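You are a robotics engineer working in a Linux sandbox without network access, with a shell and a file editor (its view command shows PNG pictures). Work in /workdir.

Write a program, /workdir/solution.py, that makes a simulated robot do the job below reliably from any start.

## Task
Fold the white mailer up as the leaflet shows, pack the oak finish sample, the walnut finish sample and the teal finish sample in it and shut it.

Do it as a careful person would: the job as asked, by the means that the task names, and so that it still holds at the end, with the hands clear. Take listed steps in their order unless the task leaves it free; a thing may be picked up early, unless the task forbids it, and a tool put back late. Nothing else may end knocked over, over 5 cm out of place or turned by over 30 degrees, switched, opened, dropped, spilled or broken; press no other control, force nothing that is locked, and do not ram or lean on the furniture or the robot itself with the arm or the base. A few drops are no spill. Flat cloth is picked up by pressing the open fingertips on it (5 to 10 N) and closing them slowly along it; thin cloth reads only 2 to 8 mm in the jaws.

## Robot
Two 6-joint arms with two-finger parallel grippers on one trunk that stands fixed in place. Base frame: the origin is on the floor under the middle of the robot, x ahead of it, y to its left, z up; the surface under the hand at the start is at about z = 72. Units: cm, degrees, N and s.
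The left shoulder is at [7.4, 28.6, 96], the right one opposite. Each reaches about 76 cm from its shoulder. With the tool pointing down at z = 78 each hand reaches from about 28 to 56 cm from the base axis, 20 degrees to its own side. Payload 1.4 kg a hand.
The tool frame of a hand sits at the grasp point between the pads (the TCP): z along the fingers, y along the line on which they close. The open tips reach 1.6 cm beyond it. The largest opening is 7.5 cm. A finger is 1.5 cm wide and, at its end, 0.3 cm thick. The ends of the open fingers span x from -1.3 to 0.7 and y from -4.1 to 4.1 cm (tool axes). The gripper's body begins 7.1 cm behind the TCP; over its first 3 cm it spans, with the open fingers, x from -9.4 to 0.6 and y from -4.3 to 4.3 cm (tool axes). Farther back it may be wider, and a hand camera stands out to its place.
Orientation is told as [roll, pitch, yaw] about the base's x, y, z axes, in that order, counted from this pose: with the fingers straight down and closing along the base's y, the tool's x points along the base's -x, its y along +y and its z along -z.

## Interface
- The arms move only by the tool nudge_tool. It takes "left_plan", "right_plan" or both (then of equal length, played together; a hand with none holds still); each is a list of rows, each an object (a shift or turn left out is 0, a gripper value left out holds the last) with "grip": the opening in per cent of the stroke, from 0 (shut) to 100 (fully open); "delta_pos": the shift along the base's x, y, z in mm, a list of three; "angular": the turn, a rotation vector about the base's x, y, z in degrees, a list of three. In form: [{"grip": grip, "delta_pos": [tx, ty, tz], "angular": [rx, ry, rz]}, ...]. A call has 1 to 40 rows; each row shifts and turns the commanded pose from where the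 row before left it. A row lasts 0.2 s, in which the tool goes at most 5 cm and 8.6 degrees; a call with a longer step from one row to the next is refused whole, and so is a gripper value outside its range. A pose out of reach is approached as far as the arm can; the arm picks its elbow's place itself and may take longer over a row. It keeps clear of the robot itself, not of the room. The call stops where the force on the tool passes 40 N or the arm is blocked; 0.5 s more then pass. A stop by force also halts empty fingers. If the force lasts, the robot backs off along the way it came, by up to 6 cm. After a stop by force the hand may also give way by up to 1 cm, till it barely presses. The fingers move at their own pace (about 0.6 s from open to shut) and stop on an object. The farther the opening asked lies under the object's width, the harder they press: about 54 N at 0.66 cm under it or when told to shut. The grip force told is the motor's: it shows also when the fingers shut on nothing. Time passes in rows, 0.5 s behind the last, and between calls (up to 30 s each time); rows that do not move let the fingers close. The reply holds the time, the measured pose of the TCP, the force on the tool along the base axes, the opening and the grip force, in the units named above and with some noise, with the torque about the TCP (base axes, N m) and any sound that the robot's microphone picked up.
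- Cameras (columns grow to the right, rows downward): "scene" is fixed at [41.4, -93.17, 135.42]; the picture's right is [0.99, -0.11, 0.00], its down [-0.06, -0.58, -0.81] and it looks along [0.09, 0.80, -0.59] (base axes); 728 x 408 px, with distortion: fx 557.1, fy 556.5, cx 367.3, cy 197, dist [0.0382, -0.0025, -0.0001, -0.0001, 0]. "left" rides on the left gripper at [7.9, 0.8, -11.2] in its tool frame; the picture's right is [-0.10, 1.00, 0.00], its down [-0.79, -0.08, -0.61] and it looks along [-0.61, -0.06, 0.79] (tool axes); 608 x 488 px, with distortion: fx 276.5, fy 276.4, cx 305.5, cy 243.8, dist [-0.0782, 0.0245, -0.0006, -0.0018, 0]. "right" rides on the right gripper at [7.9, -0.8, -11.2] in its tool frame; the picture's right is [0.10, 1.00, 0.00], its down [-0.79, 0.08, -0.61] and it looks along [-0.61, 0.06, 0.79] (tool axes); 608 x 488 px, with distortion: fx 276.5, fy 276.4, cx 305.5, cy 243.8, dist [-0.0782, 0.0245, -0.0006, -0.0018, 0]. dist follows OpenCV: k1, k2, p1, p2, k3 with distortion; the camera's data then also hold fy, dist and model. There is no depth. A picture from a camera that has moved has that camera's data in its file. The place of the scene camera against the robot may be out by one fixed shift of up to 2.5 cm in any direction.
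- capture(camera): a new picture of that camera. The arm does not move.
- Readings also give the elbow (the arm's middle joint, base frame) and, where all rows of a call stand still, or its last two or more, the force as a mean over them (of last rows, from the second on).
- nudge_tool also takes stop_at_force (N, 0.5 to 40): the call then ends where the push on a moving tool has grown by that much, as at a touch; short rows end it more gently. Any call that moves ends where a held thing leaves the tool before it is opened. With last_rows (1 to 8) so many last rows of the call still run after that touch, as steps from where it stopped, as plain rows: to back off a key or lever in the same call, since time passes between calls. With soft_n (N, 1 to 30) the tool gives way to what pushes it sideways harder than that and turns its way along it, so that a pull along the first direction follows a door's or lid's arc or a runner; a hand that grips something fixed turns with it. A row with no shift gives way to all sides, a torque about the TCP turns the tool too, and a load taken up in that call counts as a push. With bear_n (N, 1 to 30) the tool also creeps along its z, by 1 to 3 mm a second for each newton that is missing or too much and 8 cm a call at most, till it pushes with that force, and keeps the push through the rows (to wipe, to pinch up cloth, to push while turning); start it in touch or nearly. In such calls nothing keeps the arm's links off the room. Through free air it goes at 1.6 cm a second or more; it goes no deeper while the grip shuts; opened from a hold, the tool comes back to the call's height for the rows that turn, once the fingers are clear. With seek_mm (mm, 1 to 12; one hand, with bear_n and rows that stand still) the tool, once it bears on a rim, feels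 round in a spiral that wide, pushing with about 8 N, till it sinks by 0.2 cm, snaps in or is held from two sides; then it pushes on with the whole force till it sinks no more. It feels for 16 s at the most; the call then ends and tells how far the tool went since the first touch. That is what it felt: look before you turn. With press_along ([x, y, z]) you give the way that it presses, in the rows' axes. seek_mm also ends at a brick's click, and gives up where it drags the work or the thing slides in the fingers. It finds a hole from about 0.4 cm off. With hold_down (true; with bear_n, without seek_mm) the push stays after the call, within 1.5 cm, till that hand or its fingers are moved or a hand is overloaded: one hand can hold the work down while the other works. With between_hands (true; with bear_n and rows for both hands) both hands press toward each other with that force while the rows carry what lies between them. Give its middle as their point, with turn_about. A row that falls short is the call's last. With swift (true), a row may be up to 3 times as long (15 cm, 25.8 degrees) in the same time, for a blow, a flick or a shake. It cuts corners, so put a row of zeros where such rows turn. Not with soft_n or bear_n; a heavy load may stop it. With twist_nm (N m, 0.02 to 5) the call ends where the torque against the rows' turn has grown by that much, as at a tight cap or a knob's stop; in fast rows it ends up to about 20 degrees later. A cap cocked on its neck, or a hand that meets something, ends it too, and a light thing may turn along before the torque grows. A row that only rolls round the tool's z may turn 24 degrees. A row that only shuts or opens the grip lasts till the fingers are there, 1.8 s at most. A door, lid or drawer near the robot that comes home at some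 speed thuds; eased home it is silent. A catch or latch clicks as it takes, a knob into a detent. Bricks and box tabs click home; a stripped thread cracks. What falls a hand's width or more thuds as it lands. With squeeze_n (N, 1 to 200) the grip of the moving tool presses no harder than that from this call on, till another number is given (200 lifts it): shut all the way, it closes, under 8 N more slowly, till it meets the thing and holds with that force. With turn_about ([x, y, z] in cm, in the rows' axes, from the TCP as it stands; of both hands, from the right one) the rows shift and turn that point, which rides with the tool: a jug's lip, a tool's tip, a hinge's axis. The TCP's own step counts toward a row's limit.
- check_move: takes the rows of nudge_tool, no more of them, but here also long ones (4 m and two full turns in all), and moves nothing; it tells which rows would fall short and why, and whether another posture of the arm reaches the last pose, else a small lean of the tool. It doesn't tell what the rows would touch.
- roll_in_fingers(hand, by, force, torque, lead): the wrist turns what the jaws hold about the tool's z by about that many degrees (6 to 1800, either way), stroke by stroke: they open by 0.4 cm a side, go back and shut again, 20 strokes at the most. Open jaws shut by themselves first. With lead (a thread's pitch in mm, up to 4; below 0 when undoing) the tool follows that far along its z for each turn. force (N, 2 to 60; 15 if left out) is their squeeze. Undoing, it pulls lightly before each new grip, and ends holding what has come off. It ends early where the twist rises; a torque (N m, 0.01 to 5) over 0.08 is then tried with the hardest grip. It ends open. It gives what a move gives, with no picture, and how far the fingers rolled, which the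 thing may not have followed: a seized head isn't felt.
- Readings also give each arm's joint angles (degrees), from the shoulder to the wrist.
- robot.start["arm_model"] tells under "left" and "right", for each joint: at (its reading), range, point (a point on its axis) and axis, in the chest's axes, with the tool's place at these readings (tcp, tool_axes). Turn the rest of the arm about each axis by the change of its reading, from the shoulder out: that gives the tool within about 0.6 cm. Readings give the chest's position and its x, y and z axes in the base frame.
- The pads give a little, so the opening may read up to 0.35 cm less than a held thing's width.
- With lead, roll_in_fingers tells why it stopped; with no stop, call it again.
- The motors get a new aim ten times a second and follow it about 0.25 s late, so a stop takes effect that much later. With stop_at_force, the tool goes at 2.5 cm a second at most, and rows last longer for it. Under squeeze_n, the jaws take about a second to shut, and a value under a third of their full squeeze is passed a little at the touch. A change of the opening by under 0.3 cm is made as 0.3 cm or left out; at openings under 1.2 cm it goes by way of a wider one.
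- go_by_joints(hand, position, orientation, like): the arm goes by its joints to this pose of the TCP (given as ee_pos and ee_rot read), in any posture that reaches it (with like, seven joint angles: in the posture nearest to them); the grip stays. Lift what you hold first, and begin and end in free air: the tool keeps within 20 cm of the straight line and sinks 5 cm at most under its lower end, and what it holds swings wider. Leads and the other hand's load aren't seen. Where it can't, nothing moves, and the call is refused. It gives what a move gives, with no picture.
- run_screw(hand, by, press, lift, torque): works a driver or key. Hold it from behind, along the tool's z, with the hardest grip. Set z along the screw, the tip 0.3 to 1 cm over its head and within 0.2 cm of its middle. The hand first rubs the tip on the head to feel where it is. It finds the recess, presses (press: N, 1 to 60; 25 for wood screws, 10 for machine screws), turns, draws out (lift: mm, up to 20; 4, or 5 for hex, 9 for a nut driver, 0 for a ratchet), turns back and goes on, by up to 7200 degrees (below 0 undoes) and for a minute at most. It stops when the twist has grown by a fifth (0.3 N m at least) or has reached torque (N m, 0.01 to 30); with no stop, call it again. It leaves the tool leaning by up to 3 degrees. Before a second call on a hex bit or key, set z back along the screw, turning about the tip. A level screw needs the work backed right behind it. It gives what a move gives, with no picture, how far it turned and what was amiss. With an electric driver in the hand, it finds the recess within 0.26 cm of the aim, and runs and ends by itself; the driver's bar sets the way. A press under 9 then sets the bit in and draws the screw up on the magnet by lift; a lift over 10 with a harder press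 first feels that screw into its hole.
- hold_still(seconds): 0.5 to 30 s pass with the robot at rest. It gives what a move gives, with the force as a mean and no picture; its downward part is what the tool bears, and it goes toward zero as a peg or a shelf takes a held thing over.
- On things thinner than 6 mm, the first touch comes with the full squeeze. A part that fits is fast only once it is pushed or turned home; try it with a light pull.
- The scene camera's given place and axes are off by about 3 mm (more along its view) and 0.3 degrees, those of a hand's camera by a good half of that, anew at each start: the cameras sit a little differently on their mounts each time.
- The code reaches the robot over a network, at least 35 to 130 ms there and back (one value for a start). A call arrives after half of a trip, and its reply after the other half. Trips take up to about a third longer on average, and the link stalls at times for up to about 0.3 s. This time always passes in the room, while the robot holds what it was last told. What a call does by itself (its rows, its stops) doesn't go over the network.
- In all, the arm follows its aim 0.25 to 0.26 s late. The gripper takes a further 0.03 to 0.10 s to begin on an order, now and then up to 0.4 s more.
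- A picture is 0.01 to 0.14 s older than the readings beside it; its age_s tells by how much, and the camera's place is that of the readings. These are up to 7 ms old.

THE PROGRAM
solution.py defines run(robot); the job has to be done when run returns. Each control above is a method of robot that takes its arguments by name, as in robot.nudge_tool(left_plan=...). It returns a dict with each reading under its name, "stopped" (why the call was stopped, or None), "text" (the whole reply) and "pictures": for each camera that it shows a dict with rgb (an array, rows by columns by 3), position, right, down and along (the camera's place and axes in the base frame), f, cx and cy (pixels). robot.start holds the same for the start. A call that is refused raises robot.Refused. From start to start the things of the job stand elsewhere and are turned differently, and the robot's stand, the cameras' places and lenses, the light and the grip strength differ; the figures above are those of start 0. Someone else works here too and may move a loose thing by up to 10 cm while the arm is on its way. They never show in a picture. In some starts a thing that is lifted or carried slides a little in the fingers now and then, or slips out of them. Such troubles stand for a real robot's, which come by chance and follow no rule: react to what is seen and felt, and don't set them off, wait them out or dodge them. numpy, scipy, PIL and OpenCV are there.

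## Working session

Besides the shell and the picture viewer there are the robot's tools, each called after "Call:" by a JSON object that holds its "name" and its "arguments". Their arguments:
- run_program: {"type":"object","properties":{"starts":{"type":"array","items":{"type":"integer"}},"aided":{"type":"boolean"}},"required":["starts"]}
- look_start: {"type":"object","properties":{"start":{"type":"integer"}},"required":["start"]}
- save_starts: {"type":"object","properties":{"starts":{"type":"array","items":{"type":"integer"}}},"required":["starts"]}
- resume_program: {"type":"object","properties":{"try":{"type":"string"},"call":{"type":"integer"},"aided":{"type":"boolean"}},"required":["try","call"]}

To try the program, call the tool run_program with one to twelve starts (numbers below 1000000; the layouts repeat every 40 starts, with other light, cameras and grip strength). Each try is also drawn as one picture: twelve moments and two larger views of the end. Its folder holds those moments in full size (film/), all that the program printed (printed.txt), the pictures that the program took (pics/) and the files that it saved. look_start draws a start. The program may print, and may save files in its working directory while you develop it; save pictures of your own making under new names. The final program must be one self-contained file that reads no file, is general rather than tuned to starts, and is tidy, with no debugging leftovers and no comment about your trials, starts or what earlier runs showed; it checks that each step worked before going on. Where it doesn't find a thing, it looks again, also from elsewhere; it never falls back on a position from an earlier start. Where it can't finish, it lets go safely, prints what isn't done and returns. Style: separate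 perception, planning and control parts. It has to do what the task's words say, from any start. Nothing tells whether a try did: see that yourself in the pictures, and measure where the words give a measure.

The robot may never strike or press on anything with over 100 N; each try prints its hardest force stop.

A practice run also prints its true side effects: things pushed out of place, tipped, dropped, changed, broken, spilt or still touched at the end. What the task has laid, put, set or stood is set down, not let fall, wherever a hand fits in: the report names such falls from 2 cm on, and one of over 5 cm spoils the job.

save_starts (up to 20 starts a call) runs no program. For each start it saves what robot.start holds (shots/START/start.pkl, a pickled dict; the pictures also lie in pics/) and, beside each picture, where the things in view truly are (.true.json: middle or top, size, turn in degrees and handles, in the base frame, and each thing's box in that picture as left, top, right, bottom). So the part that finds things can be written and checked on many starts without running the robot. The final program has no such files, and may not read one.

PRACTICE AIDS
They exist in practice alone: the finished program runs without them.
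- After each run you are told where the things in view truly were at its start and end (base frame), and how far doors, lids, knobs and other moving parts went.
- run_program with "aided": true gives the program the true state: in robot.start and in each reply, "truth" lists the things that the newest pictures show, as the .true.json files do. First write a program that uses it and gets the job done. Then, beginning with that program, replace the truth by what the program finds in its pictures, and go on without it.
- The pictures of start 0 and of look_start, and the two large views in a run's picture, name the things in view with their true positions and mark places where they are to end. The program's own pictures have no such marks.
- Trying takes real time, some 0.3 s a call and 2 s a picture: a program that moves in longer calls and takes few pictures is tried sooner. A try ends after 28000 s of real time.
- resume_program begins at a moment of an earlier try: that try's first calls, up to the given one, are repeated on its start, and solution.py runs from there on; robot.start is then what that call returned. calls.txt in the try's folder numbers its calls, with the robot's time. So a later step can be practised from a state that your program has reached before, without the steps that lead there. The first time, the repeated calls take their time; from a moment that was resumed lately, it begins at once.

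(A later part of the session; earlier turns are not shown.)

```bash
cd /workdir && ls -la && cat lib1.py
```

```text
total 116
drwxr-xr-x  7 agent agent  4096 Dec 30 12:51 .
drwxr-xr-x 22 root  root   4096 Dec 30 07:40 ..
-rw-r--r--  1 agent agent  1338 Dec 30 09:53 e1.py
-rw-r--r--  1 agent agent  1352 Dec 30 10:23 e2.py
-rw-r--r--  1 agent agent  1409 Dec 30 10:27 e3.py
-rw-r--r--  1 agent agent  1064 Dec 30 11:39 e4.py
-rw-r--r--  1 agent agent  1282 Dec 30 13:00 e5.py
-rw-r--r--  1 agent agent   859 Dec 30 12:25 e6.py
-rw-r--r--  1 agent agent   582 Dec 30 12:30 e6b.py
-rw-r--r--  1 agent agent  2301 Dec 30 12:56 e7.py
-rw-r--r--  1 agent agent  3019 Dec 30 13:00 fake.py
-rwxr-xr-x  1 agent agent   228 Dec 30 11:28 lg.sh
-rw-r--r--  1 agent agent  3414 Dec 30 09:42 lib0.py
-rw-r--r--  1 agent agent 11257 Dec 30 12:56 lib1.py
-rwxr-xr-x  1 agent agent    91 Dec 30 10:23 mk.sh
-rw-r--r--  1 agent agent  3979 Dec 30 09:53 model.py
drwxr-xr-x  2 agent agent  4096 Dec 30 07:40 pics
drwxr-xr-x 27 agent agent  4096 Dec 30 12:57 runs
drwxr-xr-x 42 agent agent  4096 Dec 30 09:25 shots
-rw-r--r--  1 agent agent 12539 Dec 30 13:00 solution.py
drwxr-xr-x  3 agent agent  4096 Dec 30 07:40 start0
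drwxr-xr-x  2 agent agent  4096 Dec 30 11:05 tmp
import numpy as np, time, pickle
from scipy.spatial.transform import Rotation as Rot
R0=np.diag([-1.,1,-1])
def rmat(rpy): return Rot.from_euler('xyz',rpy,degrees=True).as_matrix()@R0
def unit(v): v=np.array(v,float); return v/np.linalg.norm(v)
def rot(ax,deg): return Rot.from_rotvec(unit(ax)*deg,degrees=True).as_matrix()
def ori(yaw,lx=0,ly=0): return Rot.from_rotvec([-ly,lx,0],degrees=True).as_matrix()@rmat([0,0,yaw])
def cs(a): return np.cos(np.radians(a)),np.sin(np.radians(a))
def extra(r):
    return ' | '.join(l for l in r['text'].split('\n') if not l.startswith(('t:','left_','right_','chest','stops so far','left joints allow','right joints allow')))
def Hm(R=np.eye(3),p=(0,0,0)):
    T=np.eye(4);T[:3,:3]=R;T[:3,3]=p;return T
class Kin:
    K=np.array([80,80,80,12,10,10.])*100
    def __init__(s,m):
        J=[0,1,3,4,5,6];s.q0=np.array(m['at'])[J];s.lim=np.array(m['range'])[J]
        s.pt=np.array(m['point'])[J]+[0,0,96];s.ax=np.array([unit(m['axis'][j]) for j in J])
        s.T0=Hm(Rot.from_matrix(np.array(m['tool_axes']).T).as_matrix(),np.array(m['tcp'])+[0,0,96])
    def chain(s,q):
        T=np.eye(4);P=[];A=[];Rs=Rot.from_rotvec(s.ax*(q-s.q0)[:,None],degrees=True).as_matrix()
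        for i in range(6):
            P.append(T[:3,:3]@s.pt[i]+T[:3,3]);A.append(T[:3,:3]@s.ax[i]);T=T@Hm(Rs[i],s.pt[i]-Rs[i]@s.pt[i])
        return T@s.T0,np.array(P),np.array(A)
    def ik(s,T,q):
        for k in range(30):
            F,P,A=s.chain(q)
            e=np.r_[T[:3,3]-F[:3,3],20*Rot.from_matrix(T[:3,:3]@F[:3,:3].T).as_rotvec()]
            if np.linalg.norm(e)<0.01: break
            Jm=np.vstack([np.cross(A,F[:3,3]-P).T,20*A.T])
            d=np.degrees(np.linalg.solve(Jm.T@Jm+0.5*np.eye(6),Jm.T@e));d*=min(1,25/np.abs(d).max())
            q=np.clip(q+d,s.lim[:,0],s.lim[:,1])
        return q
    def shape(s,p,R,f,tip,q):
        q=s.ik(Hm(R,p),q);T,P,A=s.chain(q)
        D=s.chain(q+np.degrees(np.cross(A,tip-P)@f/s.K))[0]
        return p+D[:3,3]-T[:3,3],D[:3,:3]@T[:3,:3].T@R
def at(tip,R,g=0,side=None,f=None):
    """tip: place of the fingertip(s); side: direction (box frame) of the finger whose pad end is meant"""
    off=np.array([0,0,1.6])
    if side is not None: off[1]=np.sign(R[:,1]@np.array(side,float))*g/2
    return (np.array(tip,float)-R@off,R,g,None if f is None else (np.array(f,float),np.array(tip,float)))
class B:
    def __init__(s,robot):
        s.fake=type(robot).__name__=='Fake'; s.r=robot; s.last=robot.start; s.want={}; s.kin={h:Kin(AM[h]) for h in ('left','right')}; s.pics=[]; s.rec=[]; s.T={}
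        s.cmd={h:s.meas(h) for h in ('left','right')}; s.g={h:s.last[h+'_opening'] for h in s.cmd}
        s.note(robot.start); s.sync()
    def sync(s):
        m=s.T.get('white mailer')
        if m: s.o=np.array(list(m['centre'][:2])+[72.0]); s.Q=rot([0,0,1],m['yaw']+90)
    def meas(s,h): return np.array(s.last[h+'_ee_pos']),rmat(s.last[h+'_ee_rot'])
    def log(s,*a): print(*a,file=open('log.txt','a'))
    def note(s,r):
        s.now={}
        for t in r.get('truth',[]): s.T[t['name']]=t; s.now[t['name']]=t
    def ang(s,n): return s.T.get('white mailer '+n,{}).get('now',np.nan)
    def angles(s):
        m=s.now.get('white mailer',{})
        return (f"M{np.round(s.Q.T@(np.array(m['centre'])-s.o),1)} {m['yaw']:.0f} t{m['tilt']} " if m else '')+' '.join(''.join(w[0] for w in n.split()[2:])+'=%.0f'%t['now'] for n,t in sorted(s.now.items()) if 'now' in t and abs(t['now'])>=0.5)
    def cap(s,*cs):
        for c in cs:
            r=s.r.capture(camera=c); s.note(r); s.pics.append((c,s.last,r))
            s.log('   pic',len(s.pics)-1,c,s.angles())
    def here(s,h,d=(0,0,0),g=None):
        p,R=s.cmd[h]; return (s.Q.T@(p-s.o)+d,s.Q.T@R,s.g[h] if g is None else g,None)
    def go(s,tag='',v=3.5,w=8.0,wait=0,world=False,**kw):
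        tg={h:kw.pop(k) for h,k in (('left','L'),('right','R')) if k in kw}
        tg={h:(t if isinstance(t,list) else [t]) for h,t in tg.items()}
        rows={h:[] for h in tg}
        for k in range(max(len(t) for t in tg.values())):
            n=1;D={}
            for h,ts in tg.items():
                q,Q,g,f=ts[min(k,len(ts)-1)]
                if not world: q,Q=s.o+s.Q@q,s.Q@Q
                s.want[h]=(q,Q)
                if f is not None: q,Q=s.kin[h].shape(q,Q,s.Q@f[0],s.o+s.Q@f[1],np.delete(s.last[h+'_joint angles'],2))
                p,R=s.cmd[h]
                rv=Rot.from_matrix(Q@R.T).as_rotvec(degrees=True)
                n=max(n,int(np.ceil(np.linalg.norm(q-p)/v)),int(np.ceil(np.linalg.norm(rv)/w)))
                D[h]=(q-p,rv,s.g[h],g); s.cmd[h]=(q,Q); s.g[h]=g
            for h in tg:
                d,rv,g0,g=D[h]
                rows[h]+=[dict(delta_pos=(d*10/n).tolist(),angular=(rv/n).tolist(),grip=float(np.clip((g0+(g-g0)*(i+1)/n)/0.075,0,100))) for i in range(n)]
        for h in tg: rows[h]+=[{'delta_pos':[0,0,0]}]*wait
        n=len(next(iter(rows.values())))
        if s.fake: s.r.tag=tag
        for i in range(0,n,40):
            s.last=r=s.r.nudge_tool(**{h+'_plan':rows[h][i:i+40] for h in tg},**kw); s.note(r)
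            if r['stopped']: break
        s.rec.append((tag,dict(s.cmd),r))
        s.log(tag,'t',r['t'],s.angles(),extra(r))
        for h in tg:
            p,R=s.meas(h)
            s.log('     ',h[0],np.round(s.Q.T@(p+R[:,2]*1.6-s.o),1),'e',np.round(s.Q.T@(p+1.6*R[:,2]-s.want[h][0]-1.6*s.want[h][1][:,2]),1),'F',r[h+'_force'],'o',r[h+'_opening'],r[h+'_finger_force'])
            if 'short' in r['text']: s.cmd[h]=(p,R)
        if r['stopped']: s.cmd={h:s.meas(h) for h in s.cmd}
        return r
    def save(s): pickle.dump(s.pics,open('log.pkl','wb'));pickle.dump(s.rec,open('rec.pkl','wb'))
def run(robot):
    b=B(robot)
    try: main(b)
    finally: b.save()
AM={'left': {'at': [45.83, 20.93, 0.0, 90.2, 68.76, 90.23, 45.78], 'range': [[-148.0, 173.0], [-88.0, 118.0], [0.0, 0.0], [2.0, 175.0], [-88.0, 88.0], [2.0, 178.0], [-118.0, 118.0]], 'point': [[6.0, 30.0, -4.09], [7.39, 28.56, 0.0], [7.39, 28.56, 0.0], [13.96, 21.8, 24.66], [31.39, 3.86, 21.43], [34.16, 1.02, 14.04], [31.42, 3.85, 10.5]], 'axis': [[0.0, 0.0, -1.0], [0.7172, 0.6968, 0.0], [0.0, 0.0, 0.0], [0.7172, 0.6968, 0.0], [0.7172, 0.6968, 0.0], [0.6968, -0.7172, 0.002], [-0.0043, -0.0013, 1.0]], 'slides': [False, False, False, False, False, False, False], 'tcp': [27.08, 3.88, -2.62], 'tool_axes': [[-1.0, 0.0009, -0.0043], [0.0009, 1.0, 0.0013], [0.0043, 0.0013, -1.0]]}, 'right': {'at': [11.76, 7.69, 0.0, 102.08, 70.19, 89.71, 11.87], 'range': [[-148.0, 173.0], [-88.0, 118.0], [0.0, 0.0], [2.0, 175.0], [-88.0, 88.0], [2.0, 178.0], [-118.0, 118.0]], 'point': [[6.0, -30.0, -4.09], [7.96, -29.59, 0.0], [7.96, -29.59, 0.0], [11.42, -28.87, 26.16], [35.98, -23.76, 23.52], [39.85, -22.95, 16.12], [35.98, -23.74, 12.59]], 'axis': [[0.0, 0.0, 1.0], [-0.2038, 0.979, 0.0], [0.0, 0.0, 0.0], [-0.2038, 0.979, 0.0], [-0.2038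, 0.979, 0.0], [-0.979, -0.2038, -0.0006], [-0.0004, 0.0051, -1.0]], 'slides': [False, False, False, False, False, False, False], 'tcp': [31.57, -23.66, -0.51], 'tool_axes': [[-1.0, 0.002, 0.0004], [0.002, 1.0, 0.0051], [-0.0004, 0.0051, -1.0]]}}

Z=np.array([0,0,1.])
HN=dict(L='left',R='right')
def dz(b,H):
    p,R=b.meas(HN[H]);q,Q=b.want[HN[H]];return p[2]+1.6*R[2,2]-q[2]-1.6*Q[2,2]
def hold(b,H,xy,P,N=20,g=0,z0=6):
    b.go('hold0',**{H:[at([*xy,z0],P,g),at([*xy,1.8],P,g)]})
    b.go('hold',**{H:[at([*xy,0.3],P,g),at([*xy,0.3],P,g,f=-N*Z)]},v=0.8)
    return lambda f=np.zeros(3):at([*xy,0.3],P,g,f=f-N*Z)
def lift(b,H,hinge,n,L,P,name,hd,g=0,F=4.5,up=1.0,top=40,tries=1,v=1.5,cf=0.3,k_=3):
    n=np.array(n,float);t=0.25 if g==0 else 0;O='R' if H=='L' else 'L'
    A=lambda r,z,f=None:at(np.array(hinge,float)+n*(r+t)+Z*z,P,g,n,f)
    def arc(a,F,up): c,s=cs(a);return A(L*c,L*s,-F*(n*c+Z*s)+up*(Z*c-n*s))
    for k in range(tries):
        b.go('over',**{H:[A(L+1,3.5),A(L+1,1.3)]})
        b.go('down',**{H:A(L+1,-0.5)},v=0.7)
        b.go('push',**{H:A(L,0,-F*n-4*Z),O:hd(cf*F*n)},v=1.0)
        for a in np.linspace(0,top,3*k_+1)[1:].reshape(-1,3): b.go('rise',**{H:[arc(x,F,up) for x in a]},v=v)
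        b.go('ease',**{H:arc(top,-3,1),O:hd()},v=1.5)
        b.log('RES',k,name,[b.ang(m) for m in name])
        if b.fake or sum(b.ang(m) for m in name)>8: return True
        b.go('back',**{H:A(L+1.3,5)})
def pol(hinge,n,a,r,off=0):
    """point at radius r on a flap (flat direction n) turned up by a, off toward its outer face"""
    c,s=cs(a);n=np.array(n,float);return np.array(hinge,float)+0.15*Z+r*(n*c+Z*s)+off*(n*s-Z*c)
def tipe(b,H):
    p,R=b.meas(HN[H]);q,Q=b.want[HN[H]];return b.Q.T@(p+1.6*R[:,2]-q-1.6*Q[:,2])
def flick(b,H,hinge,n,L,P,hd,top,F=5.5,g=0,v=2.5,tries=3,step=5):
    n=np.array(n,float);t=0.25 if g==0 else 0;O='R' if H=='L' else 'L'
    A=lambda r,z,f=None:at(np.array(hinge,float)+n*(r+t)+Z*z,P,g,n,f)
    def arc(a,F,up): c,s=cs(a);return A(L*c,L*s,-F*(n*c+Z*s)+up*(Z*c-n*s))
    for k in range(tries):
        b.go('over',**{H:[A(L+1.2,3.5),A(L+1.2,1.3)]})
        b.go('down',**{H:A(L+1.2,-0.5)},v=0.7)
        b.go('push',**{H:A(L,0,-F*n-4*Z),O:hd(0.3*F*n)},v=1.0)
        b.go('rise',**{H:[arc(a,F,1) for a in np.arange(step,top+1,step)]},v=v)
        c,s=cs(top);e=tipe(b,H)@(n*c+Z*s)
        b.go('ease',**{H:arc(top,-3,1),O:hd()},v=1.5)
        b.log('RES',k,round(e,2))
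        if b.fake or e>-1.2: return True
        b.go('back',**{H:A(L+1.3,5)})
J1=dict(L=np.array([6,30,96.]),R=np.array([6,-30,96.]))
def reach(H,p,R,rmax=50.5):
    d=unit((J1[H]-p)*[1,1,0])
    for a in range(0,60,2):
        Q=rot(np.cross(Z,d),a)@R
        if np.linalg.norm(p+Q@[-4.35,0,-25.65]-J1[H])<rmax: break
    return Q
def heading(b): return np.degrees(np.arctan2(b.Q[1,0],b.Q[0,0]))
def stroke(b,c1,turn,N=4.5):
    c0=b.o.copy();c1=np.array([*c1,72.]);b.Q=np.eye(3);b.o=np.zeros(3);T={};n=8
    for H,sg in (('L',1),('R',-1)):
        P=[c0+(c1-c0)*t+rot(Z,turn*(t-.5))@[0,sg*11,0.3] for t in np.linspace(0,1,n+1)]
        T[H]=(P,[reach(H,p,ori(0,0,sg*12)) for p in P])
    W=lambda i,z=0,f=None:{H:at(P[i]+Z*z,R[i],f=None if f is None else f*unit(P[max(i,1)]-P[max(i,1)-1])-N*Z) for H,(P,R) in T.items()}
    seq=lambda *ws:{H:[w[H] for w in ws] for H in T}
    b.go('over',**seq(W(0,8),W(0,1.5)))
    b.go('down',**seq(W(0),W(0,0,0)),v=0.8)
    b.go('drag',**seq(*[W(i,0,0.4*N) for i in range(n+1)]),v=2,wait=1)
    goal={H:T[H][0][n].copy() for H in T}
    for k in range(3):
        e={H:(goal[H]-T[H][0][n]-tipe(b,H))*[1,1,0] for H in T}
        if max(map(np.linalg.norm,e.values()))<0.4: break
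        for H in T: T[H][0][n]+=e[H]*1.2
        b.go('fix',**seq(W(n,0,0.4*N)),v=1,wait=1)
    for H in T: T[H][0][n]=goal[H]
    b.go('up',**seq(W(n,0,0),W(n,1.5),W(n,6)),v=2.5)
    b.cap('scene');b.sync()
def place(b,xy,hd):
    for k in range(4):
        turn=hd-heading(b);n=int(np.ceil(abs(turn)/66))
        if abs(turn)<7 and np.linalg.norm(b.o[:2]-xy)<1.5: break
        c=np.array(xy,float) if n<=1 else np.array([xy[0],max(xy[1]+7,b.o[1])])
        stroke(b,c,turn/max(n,1))
        if b.fake: b.r.T['white mailer'].update(centre=[*c,72.1],yaw=b.r.T['white mailer']['yaw']+turn/max(n,1));b.sync()
def lean(a,d,yaw):
    """lean by a toward direction d (deg); yaw counted from d"""
    c,s=cs(d);return ori(d+yaw,a*c,a*s)
```

```bash
cd /workdir && cat e5.py && cat e7.py && cat mk.sh lg.sh && cat fake.py && cat model.py
```

```text
def trial(b,name,hinge,n,L,P,g,F,dn,h,v,lab):
    n=np.array(n,float);t=0.25 if g==0 else 0
    A=lambda r,z,f=None:at(np.array(hinge,float)+n*(r+t)+Z*z,P,g,n,f)
    H=lambda:'%.2f'%(L*cs(b.ang(name)+b.ang('front wall')*.36)[1])
    def st(tip):
        p,R=b.meas('right');q,Q=b.want['right'];off=Q.T@(b.o+b.Q@tip-q);m=b.Q.T@(p+R@off-b.o)-hinge
        return '(r%.2f z%.2f)'%(m@n-t-L,m[2])
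    b.go('down',R=[A(L+1,2.0),A(L+1,-0.5)],v=0.8);o=[st(np.array(hinge)+n*(L+1+t)-0.5*Z)]
    b.go('push',R=A(L,0,-F*n-dn*Z),v=1.0);o.append(st(np.array(hinge)+n*(L+t)))
    b.go('rise',R=A(L,h,-F*n+Z),v=v);o+=[st(np.array(hinge)+n*(L+t)+h*Z),H()]
    for k in range(2):
        if b.ang(name)>1: b.note(b.r.hold_still(seconds=2));o.append(H())
    b.go('back',R=[A(L,0.8,-F*n/2),A(L+1,1.2),A(L+1,2)])
    b.log('RES',lab,*o)
def main(b):
    for g,yaw,lx,ly in [(0,-90,2,0),(0,-90,2,-8),(0,-90,2,8),(0,-90,-6,-4),(0,-90,9,-4),(0,-115,2,0),(0,-115,8,0),(0,-140,2,0),(0,-140,8,0),(0,-140,-6,0),(0,-65,2,-5),(7.5,-90,-15,0),(7.5,-90,-15,-8),(7.5,-90,-25,-4),(7.5,-110,-20,5),(0,0,-30,0),(0,80,2,5),(0,80,2,-3)]:
        P=ori(yaw,lx,ly)
        b.go('over',R=at([-13.4,-3.5,3],P,g,[-1,0,0]))
        trial(b,'back wall',np.array([5.65,-3.5,0]),[-1,0,0],17.78,P,g,5.5,4,2.4,1.5,(g,yaw,lx,ly))
def main(b):
    b.go('shut',L=b.here('left',g=0),R=b.here('right',g=0))
    place(b,(41,11),80)
    X=np.array([1.,0,0]);y=-3.5
    HL=ori(-80,12,0)
    b.go('park',R=at([-14,y,8],ori(-90,-10,0)),L=at([11,-2,8],HL))
    hd=hold(b,'L',(11,-2),HL,20)
    b.cap('scene');b.sync()
    if not flick(b,'R',[5.65,y,0],-X,17.78,ori(-90,2,-3),hd,28,step=7): return
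    b.cap('scene')
    HB=[5.65,y,0];HF=[-5.65,y,0]
    P=lambda l:lean(l,170,90)
    b.go('out',R=[at([-14.5,y,9],P(10)),at([-14.5,y,3],P(35)),at([-13,y,1.0],P(42)),at([-10.7,y,1.0],P(42))],v=2.5)
    up=lambda a:at(pol(HB,-X,a,np.interp(a,[5,30,80],[16.3,16,13.5]),0.4),P(np.interp(a,[5,60],[42,55])))
    b.go('up',R=[up(a) for a in np.arange(8,93,7)],v=2.5)
    b.cap('scene');b.r.hold_still(seconds=5)
    b.go('dn',R=[up(a) for a in np.arange(88,20,-7)]+[at([-9.8,y,2.2],P(45),f=[1,0,2])],v=3)
    b.cap('scene')
    H2=ori(-80,12,0)
    b.go('rel',L=[at([11,-2,0.3],HL),at([9,-1,4],HL),at([3.5,0,7],H2)],v=2)
    b.go('rock',L=[at(pol([5.65,0,0],-X,a,4.3,-0.15),H2) for a in (50,35,20,8)],v=1.2)
    b.go('hold',L=[at([1.5,0,0.3],H2),at([1.5,0,0.3],H2,f=-24*Z)],v=0.8)
    b.cap('scene');b.sync()
    def fw(a,f=None):
        c,s=cs(a);return at(pol(HF,-X,a,np.interp(a,[30,140],[4.6,4.0]),0.4),P(np.interp(a,[30,140],[45,55])),f=[4*s,0,4*c] if f is None else f)
    b.go('fw',R=[fw(a) for a in np.arange(40,81,10)],v=1.5)
    b.go('fw',R=[fw(a) for a in np.arange(90,141,10)]+[fw(140,[3,0,-7])],v=1.5)
    b.cap('scene')
    S=lean(64,15,-90)
    b.go('rel',L=[at([1.5,0,0.3],H2),at([2,3,6],H2)],R=[fw(140,[2,0,-6]),fw(140,[2,0,-14])],v=2)
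    b.go('side',L=[at([4,8,10],H2),at([9,17,12],lean(30,10,-90)),at([14,17,7],lean(50,10,-90)),at([13.5,10,3.5],lean(62,15,-90)),at([12.5,4,3.2],S)],v=4.5)
    b.cap('scene')
    def bw(a,F=4):
        c,s=cs(a);return at(pol([5.65,4,0],X,a,4.6,0.4),lean(np.interp(a,[70,140],[64,35]),15,-90),f=[-F*s,0,F*c])
    b.go('bw',L=[bw(a) for a in np.arange(50,121,10)],v=1.5)
    b.cap('scene')
    b.go('bw',L=[bw(130),bw(140),bw(140,7)],v=1.5)
    b.cap('scene');b.r.hold_still(seconds=12)
    b.go('rel',L=[bw(a,0) for a in np.arange(140,69,-10)]+[at([12,6,6],S)],v=2.5)
    b.go('rel',R=[fw(a,[0,0,0]) for a in np.arange(140,69,-10)]+[at([-13,y,9],P(40))],v=2.5)
    b.cap('scene','left','right')
#!/bin/bash
cd /workdir; e=$1; shift; cat lib1.py $e.py > solution.py; python fake.py "$@"
#!/bin/bash
d=$(ls -d /workdir/runs/* | tail -1); tail -n +${1:-1} $d/log.txt | awk '/^      [lr] /{printf " |%s",$0;next}{printf "\n%s",$0}' | sed 's/  */ /g; s/\[ /[/g; s/, / /g; s/ o 0.0 [0-9.]*//g' | cut -c1-${2:-260}; echo
"""offline check: python fake.py START [x y]"""
import sys,pickle,numpy as np,os
sys.path.insert(0,'/workdir/tmp')
import model as M; from geo import truth,start
from scipy.spatial.transform import Rotation as Rot
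PLAT=dict(p=M.box((-20,15),(-36,36),(79,85.3)))
class Fake:
    class Refused(Exception): pass
    fake=True
    def __init__(s,st,T):
        s.start=dict(st,truth=list(T.values())); s.T=T; s.tag=''; s.t=0
        s.P={h:M.H(M.rmat(st[h+'_ee_rot']),st[h+'_ee_pos']) for h in M.KIN}; s.q={h:np.delete(st[h+'_joint angles'],2) for h in M.KIN}; s.o={h:7.5 for h in M.KIN}; s.hist=[]; s.sunk={}
    def reply(s):
        r=dict(t=round(s.t,1),stopped=None,text='',truth=list(s.T.values()),pictures={})
        for h in M.KIN:
            r.update({h+'_ee_pos':s.P[h][:3,3].copy(),h+'_ee_rot':Rot.from_matrix(s.P[h][:3,:3]@M.R0).as_euler('xyz',degrees=True),h+'_force':[0,0,0],h+'_opening':s.o[h],h+'_finger_force':0,h+'_joint angles':np.insert(s.q[h],2,0)})
        return r
    def capture(s,camera): return s.reply()
    def hold_still(s,seconds): return s.reply()
    def nudge_tool(s,left_plan=None,right_plan=None,**kw):
        pl={h:p for h,p in (('left',left_plan),('right',right_plan)) if p}; n=len(next(iter(pl.values()))); s.t+=0.2*n+0.6
        cl=(99,);pc=(99,);err=0;low=(99,);lim={h:99 for h in pl}
        for i in range(n):
            for h,p in pl.items():
                r=p[i];T=s.P[h];T[:3,3]+=np.array(r.get('delta_pos',[0,0,0]))/10;T[:3,:3]=Rot.from_rotvec(r.get('angular',[0,0,0]),degrees=True).as_matrix()@T[:3,:3]
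                if 'grip' in r: s.o[h]=r['grip']*0.075
                s.sunk[h]=max(0,72-min(M.ap(T,[0,g*s.o[h]/2,1.6])[2] for g in(1,-1)));s.q[h],e=M.KIN[h].ik(T,s.q[h]);err=max(err,e);lim[h]=min(lim[h],np.abs(s.q[h][:,None]-M.KIN[h].lim).min())
            if i%2==0 or i==n-1:
                S={h:M.arm_shapes(h,s.q[h],s.o[h]) for h in M.KIN}
                cl=min(cl,M.clearance(S['left'],S['right'],skip=()))
                for h in pl:
                    pc=min(pc,M.clearance({k:v for k,v in S[h].items() if k not in('upper','elbow')},PLAT,skip=()))
                    low=min(low,min((v[:,2].min()-72+s.sunk[h],k) for k,v in S[h].items() if k not in('f1','f2')))
        s.hist.append((s.tag,{h:M.arm_shapes(h,s.q[h],s.o[h]) for h in M.KIN}))
        bad=err>0.1 or cl[0]<1.5 or pc[0]<2 or low[0]<2
        if bad or VERB: print('!!' if bad else '  ',s.tag,'ik%.1f'%err,'arms %.1f %s %s'%cl,'plat %.1f %s'%pc[:2],'low %.1f %s'%low,*[f'{h[0]}{np.round(s.q[h]).astype(int)} lim{lim[h]:.0f}' for h in pl])
        return s.reply()
VERB='-v' in sys.argv
if __name__=='__main__':
    a=[x for x in sys.argv[1:] if x!='-v'];T=truth(int(a[0]))
    if len(a)>1: T['white mailer'].update(centre=[float(a[1]),float(a[2]),72.1],yaw=-90+(float(a[3]) if len(a)>3 else 0))
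    f=Fake(start(int(a[0])),T);g={};exec(open('/workdir/solution.py').read(),g);os.chdir('/tmp');g['run'](f);print('time',round(f.t))
    pickle.dump(f.hist,open('/workdir/tmp/hist.pkl','wb'))
import numpy as np, cv2, pickle
from scipy.spatial.transform import Rotation as Rot
R0=np.diag([-1.,1,-1])
def rmat(rpy): return Rot.from_euler('xyz',rpy,degrees=True).as_matrix()@R0
def unit(v): v=np.array(v,float); return v/np.linalg.norm(v)
def rot(ax,deg):
    x,y,z=unit(ax);a=np.radians(deg);K=np.array([[0,-z,y],[z,0,-x],[-y,x,0]]);return np.eye(3)+np.sin(a)*K+(1-np.cos(a))*K@K
def frame(z,x):
    z=unit(z); x=unit(np.array(x,float)-z*np.dot(x,z)); return np.column_stack([x,np.cross(z,x),z])
def H(R=np.eye(3),p=(0,0,0)):
    T=np.eye(4);T[:3,:3]=R;T[:3,3]=p;return T
def about(p,ax,deg):
    R=rot(ax,deg);return H(R,p-R@p)
def ap(T,P): return np.asarray(P)@T[:3,:3].T+T[:3,3]
AM=pickle.load(open('/workdir/shots/0/start.pkl','rb'))['arm_model']
J=[0,1,3,4,5,6]
class Kin:
    def __init__(s,h,am=AM):
        m=am[h];s.q0=np.array(m['at'])[J];s.lim=np.array(m['range'])[J]
        s.pt=np.array(m['point'])[J]+[0,0,96];s.ax=np.array([unit(m['axis'][j]) for j in J])
        s.T0=H(Rot.from_matrix(np.array(m['tool_axes']).T).as_matrix(),np.array(m['tcp'])+[0,0,96])
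    def chain(s,q):
        T=np.eye(4);P=[];A=[]
        for i in range(6):
            P.append(ap(T,s.pt[i]));A.append(T[:3,:3]@s.ax[i]);T=T@about(s.pt[i],s.ax[i],q[i]-s.q0[i])
        return T@s.T0,np.array(P),np.array(A)
    def ik(s,T,q=None,it=40):
        q=s.q0.copy() if q is None else np.array(q,float)
        for k in range(it):
            F,P,A=s.chain(q)
            e=np.r_[T[:3,3]-F[:3,3],20*Rot.from_matrix(T[:3,:3]@F[:3,:3].T).as_rotvec()]
            if np.linalg.norm(e)<0.01: break
            Jm=np.vstack([np.cross(A,F[:3,3]-P).T,20*A.T])
            d=np.degrees(np.linalg.solve(Jm.T@Jm+0.5*np.eye(6),Jm.T@e));d*=min(1,25/np.abs(d).max())
            q=np.clip(q+d,s.lim[:,0],s.lim[:,1])
        return q,np.linalg.norm(e)
KIN={h:Kin(h) for h in ('left','right')}
def box(x,y,z): return np.array([[a,b,c] for a in x for b in y for c in z],float)
def cyl(a,b,r,n=10):
    d=unit(b-a);u=unit(np.cross(d,[0.3,0.5,0.81]));v=np.cross(d,u);t=np.arange(n)*2*np.pi/n
    ring=r*(np.outer(np.cos(t),u)+np.outer(np.sin(t),v));return np.vstack([a+ring,b+ring])
def finger(o,sg):
    P=[]
    for z,x0,x1,t in [(1.6,-0.6,0.65,0.25),(-3.5,-5.2,0.65,1.45),(-6.9,-6.5,0.65,2.35)]:
        P+=[[x,sg*(o/2+y),z] for x in (x0,x1) for y in (0,t)]
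    return np.array(P)
def hand_shapes(o):
    return dict(f1=finger(o,1),f2=finger(o,-1),root=box((-9.6,0.6),(-o/2-2.3,o/2+2.3),(-6.3,-7.6)),rail=box((-9.4,0.6),(-4.3,4.3),(-7.1,-10.1)),
      motor=cyl(np.array([-4.35,0,-10]),np.array([-4.35,0,-20.]),3.0),rod=box((-2,9),(-.6,.6),(-11,-12.2)),cam=box((7.7,11.2),(-2,2),(-10.6,-14.3)))
def arm_shapes(h,q,o):
    T,P,A=KIN[h].chain(q);S={k:ap(T,v) for k,v in hand_shapes(o).items()}
    w5=ap(T,[-4.35,0,-16.66]);d=unit(P[4]-w5)
    S['m5']=cyl(w5+3*d,w5+9.3*d,3.1)
    S['m4']=cyl(P[3]-3.6*A[3],P[3]+3.6*A[3],3.2)
    S['l4']=np.vstack([cyl(P[3]-3*A[3],P[3]+3*A[3],2.5),cyl(w5+3*d,w5+8*d,2.8)])
    f=unit(P[3]-P[2]);n=np.cross(A[2],f);n*=np.sign(np.dot(n,P[2]-P[1]))
    k=P[2]+f*4+n*5.5
    S['fore']=cyl(k,P[3],3.0);S['elbow']=np.vstack([cyl(P[2]-4*A[2],P[2]+4*A[2],3.5),cyl(k-3.5*A[2],k+3.5*A[2],3.2)]);S['upper']=cyl(P[1],P[2],3.3)
    return S
def gjk(A,B):
    """distance of two convex hulls (Frank-Wolfe w/ line search; 0 if they meet)"""
    v=A.mean(0)-B.mean(0)
    for i in range(200):
        w=A[np.argmin(A@v)]-B[np.argmax(B@v)];n=np.linalg.norm(v)
        if n<0.02: return 0.
        if n-w@v/n<0.03: break
        d=w-v;v=v+np.clip(-v@d/(d@d),0,1)*d
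    return float(np.linalg.norm(v))
def clearance(SA,SB,skip=('f1','f2')):
    best=(99,'','')
    C=[(np.linalg.norm(a.mean(0)-b.mean(0))-np.linalg.norm(a-a.mean(0),axis=1).max()-np.linalg.norm(b-b.mean(0),axis=1).max(),i,j) for i,a in SA.items() for j,b in SB.items() if i not in skip and j not in skip]
    for lo,i,j in sorted(C):
        if lo>best[0]: break
        best=min(best,(gjk(SA[i],SB[j]),i,j))
    return best
```

Call:
{"name": "resume_program", "arguments": {"try": "027_start21", "call": 27, "aided": true}}

```text
start 21: the program ran to its end; ended at 217 s after 108 calls; force stops 0; side effects: sample mailer back is still touched; picture: runs/028_start21/film.png
truly, at the start (base frame, cm): white mailer middle [40.7, 5.3, 72.1], turned -67.0 degrees; oak finish sample middle [36.9, -24.5, 74.2], turned -94.0 degrees; white mailer inside top [41.0, 5.5, 72.3], turned -67.0 degrees; walnut finish sample middle [45.8, -25.0, 74.2], turned -94.0 degrees; teal finish sample middle [54.8, -25.6, 74.2], turned -94.0 degrees; white mailer front wall middle [32.5, 1.8, 72.1], turned to 0.0 degrees (shut 90.0, open 0.0); white mailer left front ear middle [27.9, 12.9, 72.1], turned to -0.0 degrees (shut 90.0, open 0.0); sample board middle [45.8, -25.0, 72.7], turned -94.0 degrees; white mailer right front ear middle [37.3, -9.2, 72.1], turned to -0.0 degrees (shut 90.0, open 0.0); white mailer left outer wall middle [35.5, 17.3, 72.1], turned to -0.0 degrees (shut 90.0, open 0.0); white mailer right inner wall middle [48.6, -13.3, 72.1], turned to 0.0 degrees (shut 90.0, open 0.0); white mailer left wall top middle [34.1, 20.6, 72.1], turned to 0.0 degrees (shut 90.0, open 0.0); white mailer right wall top middle [47.2, -10.0, 72.1],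 turned to 0.0 degrees (shut 90.0, open 0.0); white mailer right outer wall middle [45.8, -6.7, 72.1], turned to -0.0 degrees (shut 90.0, open 0.0); white mailer left inner wall middle [32.7, 23.9, 72.1], turned to 0.0 degrees (shut 90.0, open 0.0); white mailer back wall middle [48.9, 8.8, 72.1], turned to -0.0 degrees (shut 90.0, open 0.0)
truly, at the end (base frame, cm): white mailer middle [40.7, 11.0, 72.2], turned -15.0 degrees; oak finish sample middle [36.9, -24.5, 74.2], turned -94.0 degrees; white mailer inside top [40.8, 11.4, 72.3], turned -15.0 degrees; walnut finish sample middle [45.8, -25.0, 74.2], turned -94.0 degrees; teal finish sample middle [54.8, -25.6, 74.2], turned -94.0 degrees; white mailer back wall middle [43.0, 19.6, 72.1], turned to 0.0 degrees (shut 90.0, open 0.0); white mailer lid middle [45.2, 28.0, 72.2], turned to 0.2 degrees (shut 90.0, open 0.0); white mailer front wall middle [38.4, 2.4, 72.2], turned to 0.9 degrees (shut 90.0, open 0.0); white mailer right front ear middle [50.1, -0.5, 72.2], turned to -0.0 degrees (shut 90.0, open 0.0); white mailer right back ear middle [54.5, 16.4, 72.2], turned to 0.1 degrees (shut 90.0, open 0.0); white mailer right lid wing middle [55.9, 25.2, 72.2], turned to 0.1 degrees (shut 90.0, open 0.0); white mailer left back ear middle [31.3, 22.5, 72.2], turned to 0.1 degrees (shut 90.0, open 0.0); white mailer left lid wing middle [34.5, 30.9, 72.2], turned to 0.1 degrees (shut 90.0, open 0.0); white mailer tuck flap middle [47.3, 36.1, 72.2], turned to -0.0 degrees (shut 90.0, open 0.0); white mailer right outer wall middle [53.4, 7.6, 72.2], turned to 0.0 degrees (shut 90.0, open 0.0); white mailer left front ear middle [26.9, 5.6, 72.2], turned to -0.0 degrees (shut 90.0, open 0.0)
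truly, parts that move: white mailer front wall turns from 90 (shut) to 0 (open) degrees: 0 at the start, -0.1 to 2.5 on the way, 0.9 at the end; white mailer left front ear turns from 90 (shut) to 0 (open) degrees: -0 at the start, -0.1 to -0 on the way, -0 at the end; white mailer right front ear turns from 90 (shut) to 0 (open) degrees: -0 at the start, -0.1 to 0.1 on the way, -0 at the end; white mailer left outer wall turns from 90 (shut) to 0 (open) degrees: -0 at the start, -0 to -0 on the way, 0 at the end; white mailer right inner wall turns from 90 (shut) to 0 (open) degrees: 0 at the start, 0 to 0 on the way, 0 at the end; white mailer left wall top turns from 90 (shut) to 0 (open) degrees: 0 at the start, 0 to 0 on the way, 0 at the end; white mailer right wall top turns from 90 (shut) to 0 (open) degrees: 0 at the start, -0.1 to 0 on the way, -0 at the end; white mailer right outer wall turns from 90 (shut) to 0 (open) degrees: -0 at the start, -0 to -0 on the way, 0 at the end
```

```bash
cd /workdir && ./lg.sh | grep RES
```

```text
RES (0 -90 2 0) (r1.10 z0.10) (r-1.03 z0.12) (r-1.22 z2.71) 2.33 2.33 2.34
RES (0 -90 2 -8) (r1.06 z0.11) (r-0.98 z0.13) (r-2.40 z3.04) 0.09
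RES (0 -90 2 8) (r0.98 z0.25) (r-1.06 z0.34) (r-1.25 z2.70) 2.27 2.31 2.31
RES (0 -90 -6 -4) (r0.89 z0.18) (r-1.02 z0.26) (r-2.13 z3.14) 0.09
RES (0 -90 9 -4) (r0.99 z0.09) (r-0.99 z0.13) (r-1.19 z2.49) 2.29 2.32 2.32
RES (0 -115 2 0) (r1.02 z0.19) (r-0.81 z0.29) (r-1.02 z2.83) 2.48 2.49 2.52
RES (0 -115 8 0) (r0.96 z0.17) (r-0.78 z0.21) (r-0.99 z2.77) 2.47 2.47 2.47
RES (0 -140 2 0) (r1.19 z0.23) (r-0.63 z0.31) (r-0.87 z3.04) 2.62 2.65 2.65
RES (0 -140 8 0) (r1.14 z0.24) (r-0.66 z0.27) (r-0.88 z2.97) 2.51 2.54 2.54
RES (0 -140 -6 0) (r1.13 z0.34) (r-0.59 z0.45) (r-0.81 z2.90) 2.32 2.32 2.32
RES (0 -65 2 -5) (r1.09 z0.12) (r-0.77 z0.09) (r-3.18 z3.64) 0.12
RES (7.5 -90 -15 0) (r1.03 z0.20) (r-1.03 z0.34) (r-1.23 z3.14) 2.72 2.72 2.72
RES (7.5 -90 -15 -8) (r1.06 z0.22) (r-0.98 z0.28) (r-3.25 z3.87) 0.09
RES (7.5 -90 -25 -4) (r1.01 z0.40) (r-0.93 z0.53) (r-3.12 z4.56) 0.08
RES (7.5 -110 -20 5) (r1.02 z0.40) (r-0.73 z0.52) (r-3.39 z4.89) 0.07
RES (0 0 -30 0) (r1.07 z0.79) (r-1.47 z1.04) (r-3.64 z5.10) -0.01
RES (0 80 2 5) (r0.84 z0.40) (r-1.26 z0.47) (r-3.51 z4.10) 0.11
RES (0 80 2 -3) (r0.90 z0.31) (r-1.22 z0.37) (r-3.14 z3.65) 0.10
```

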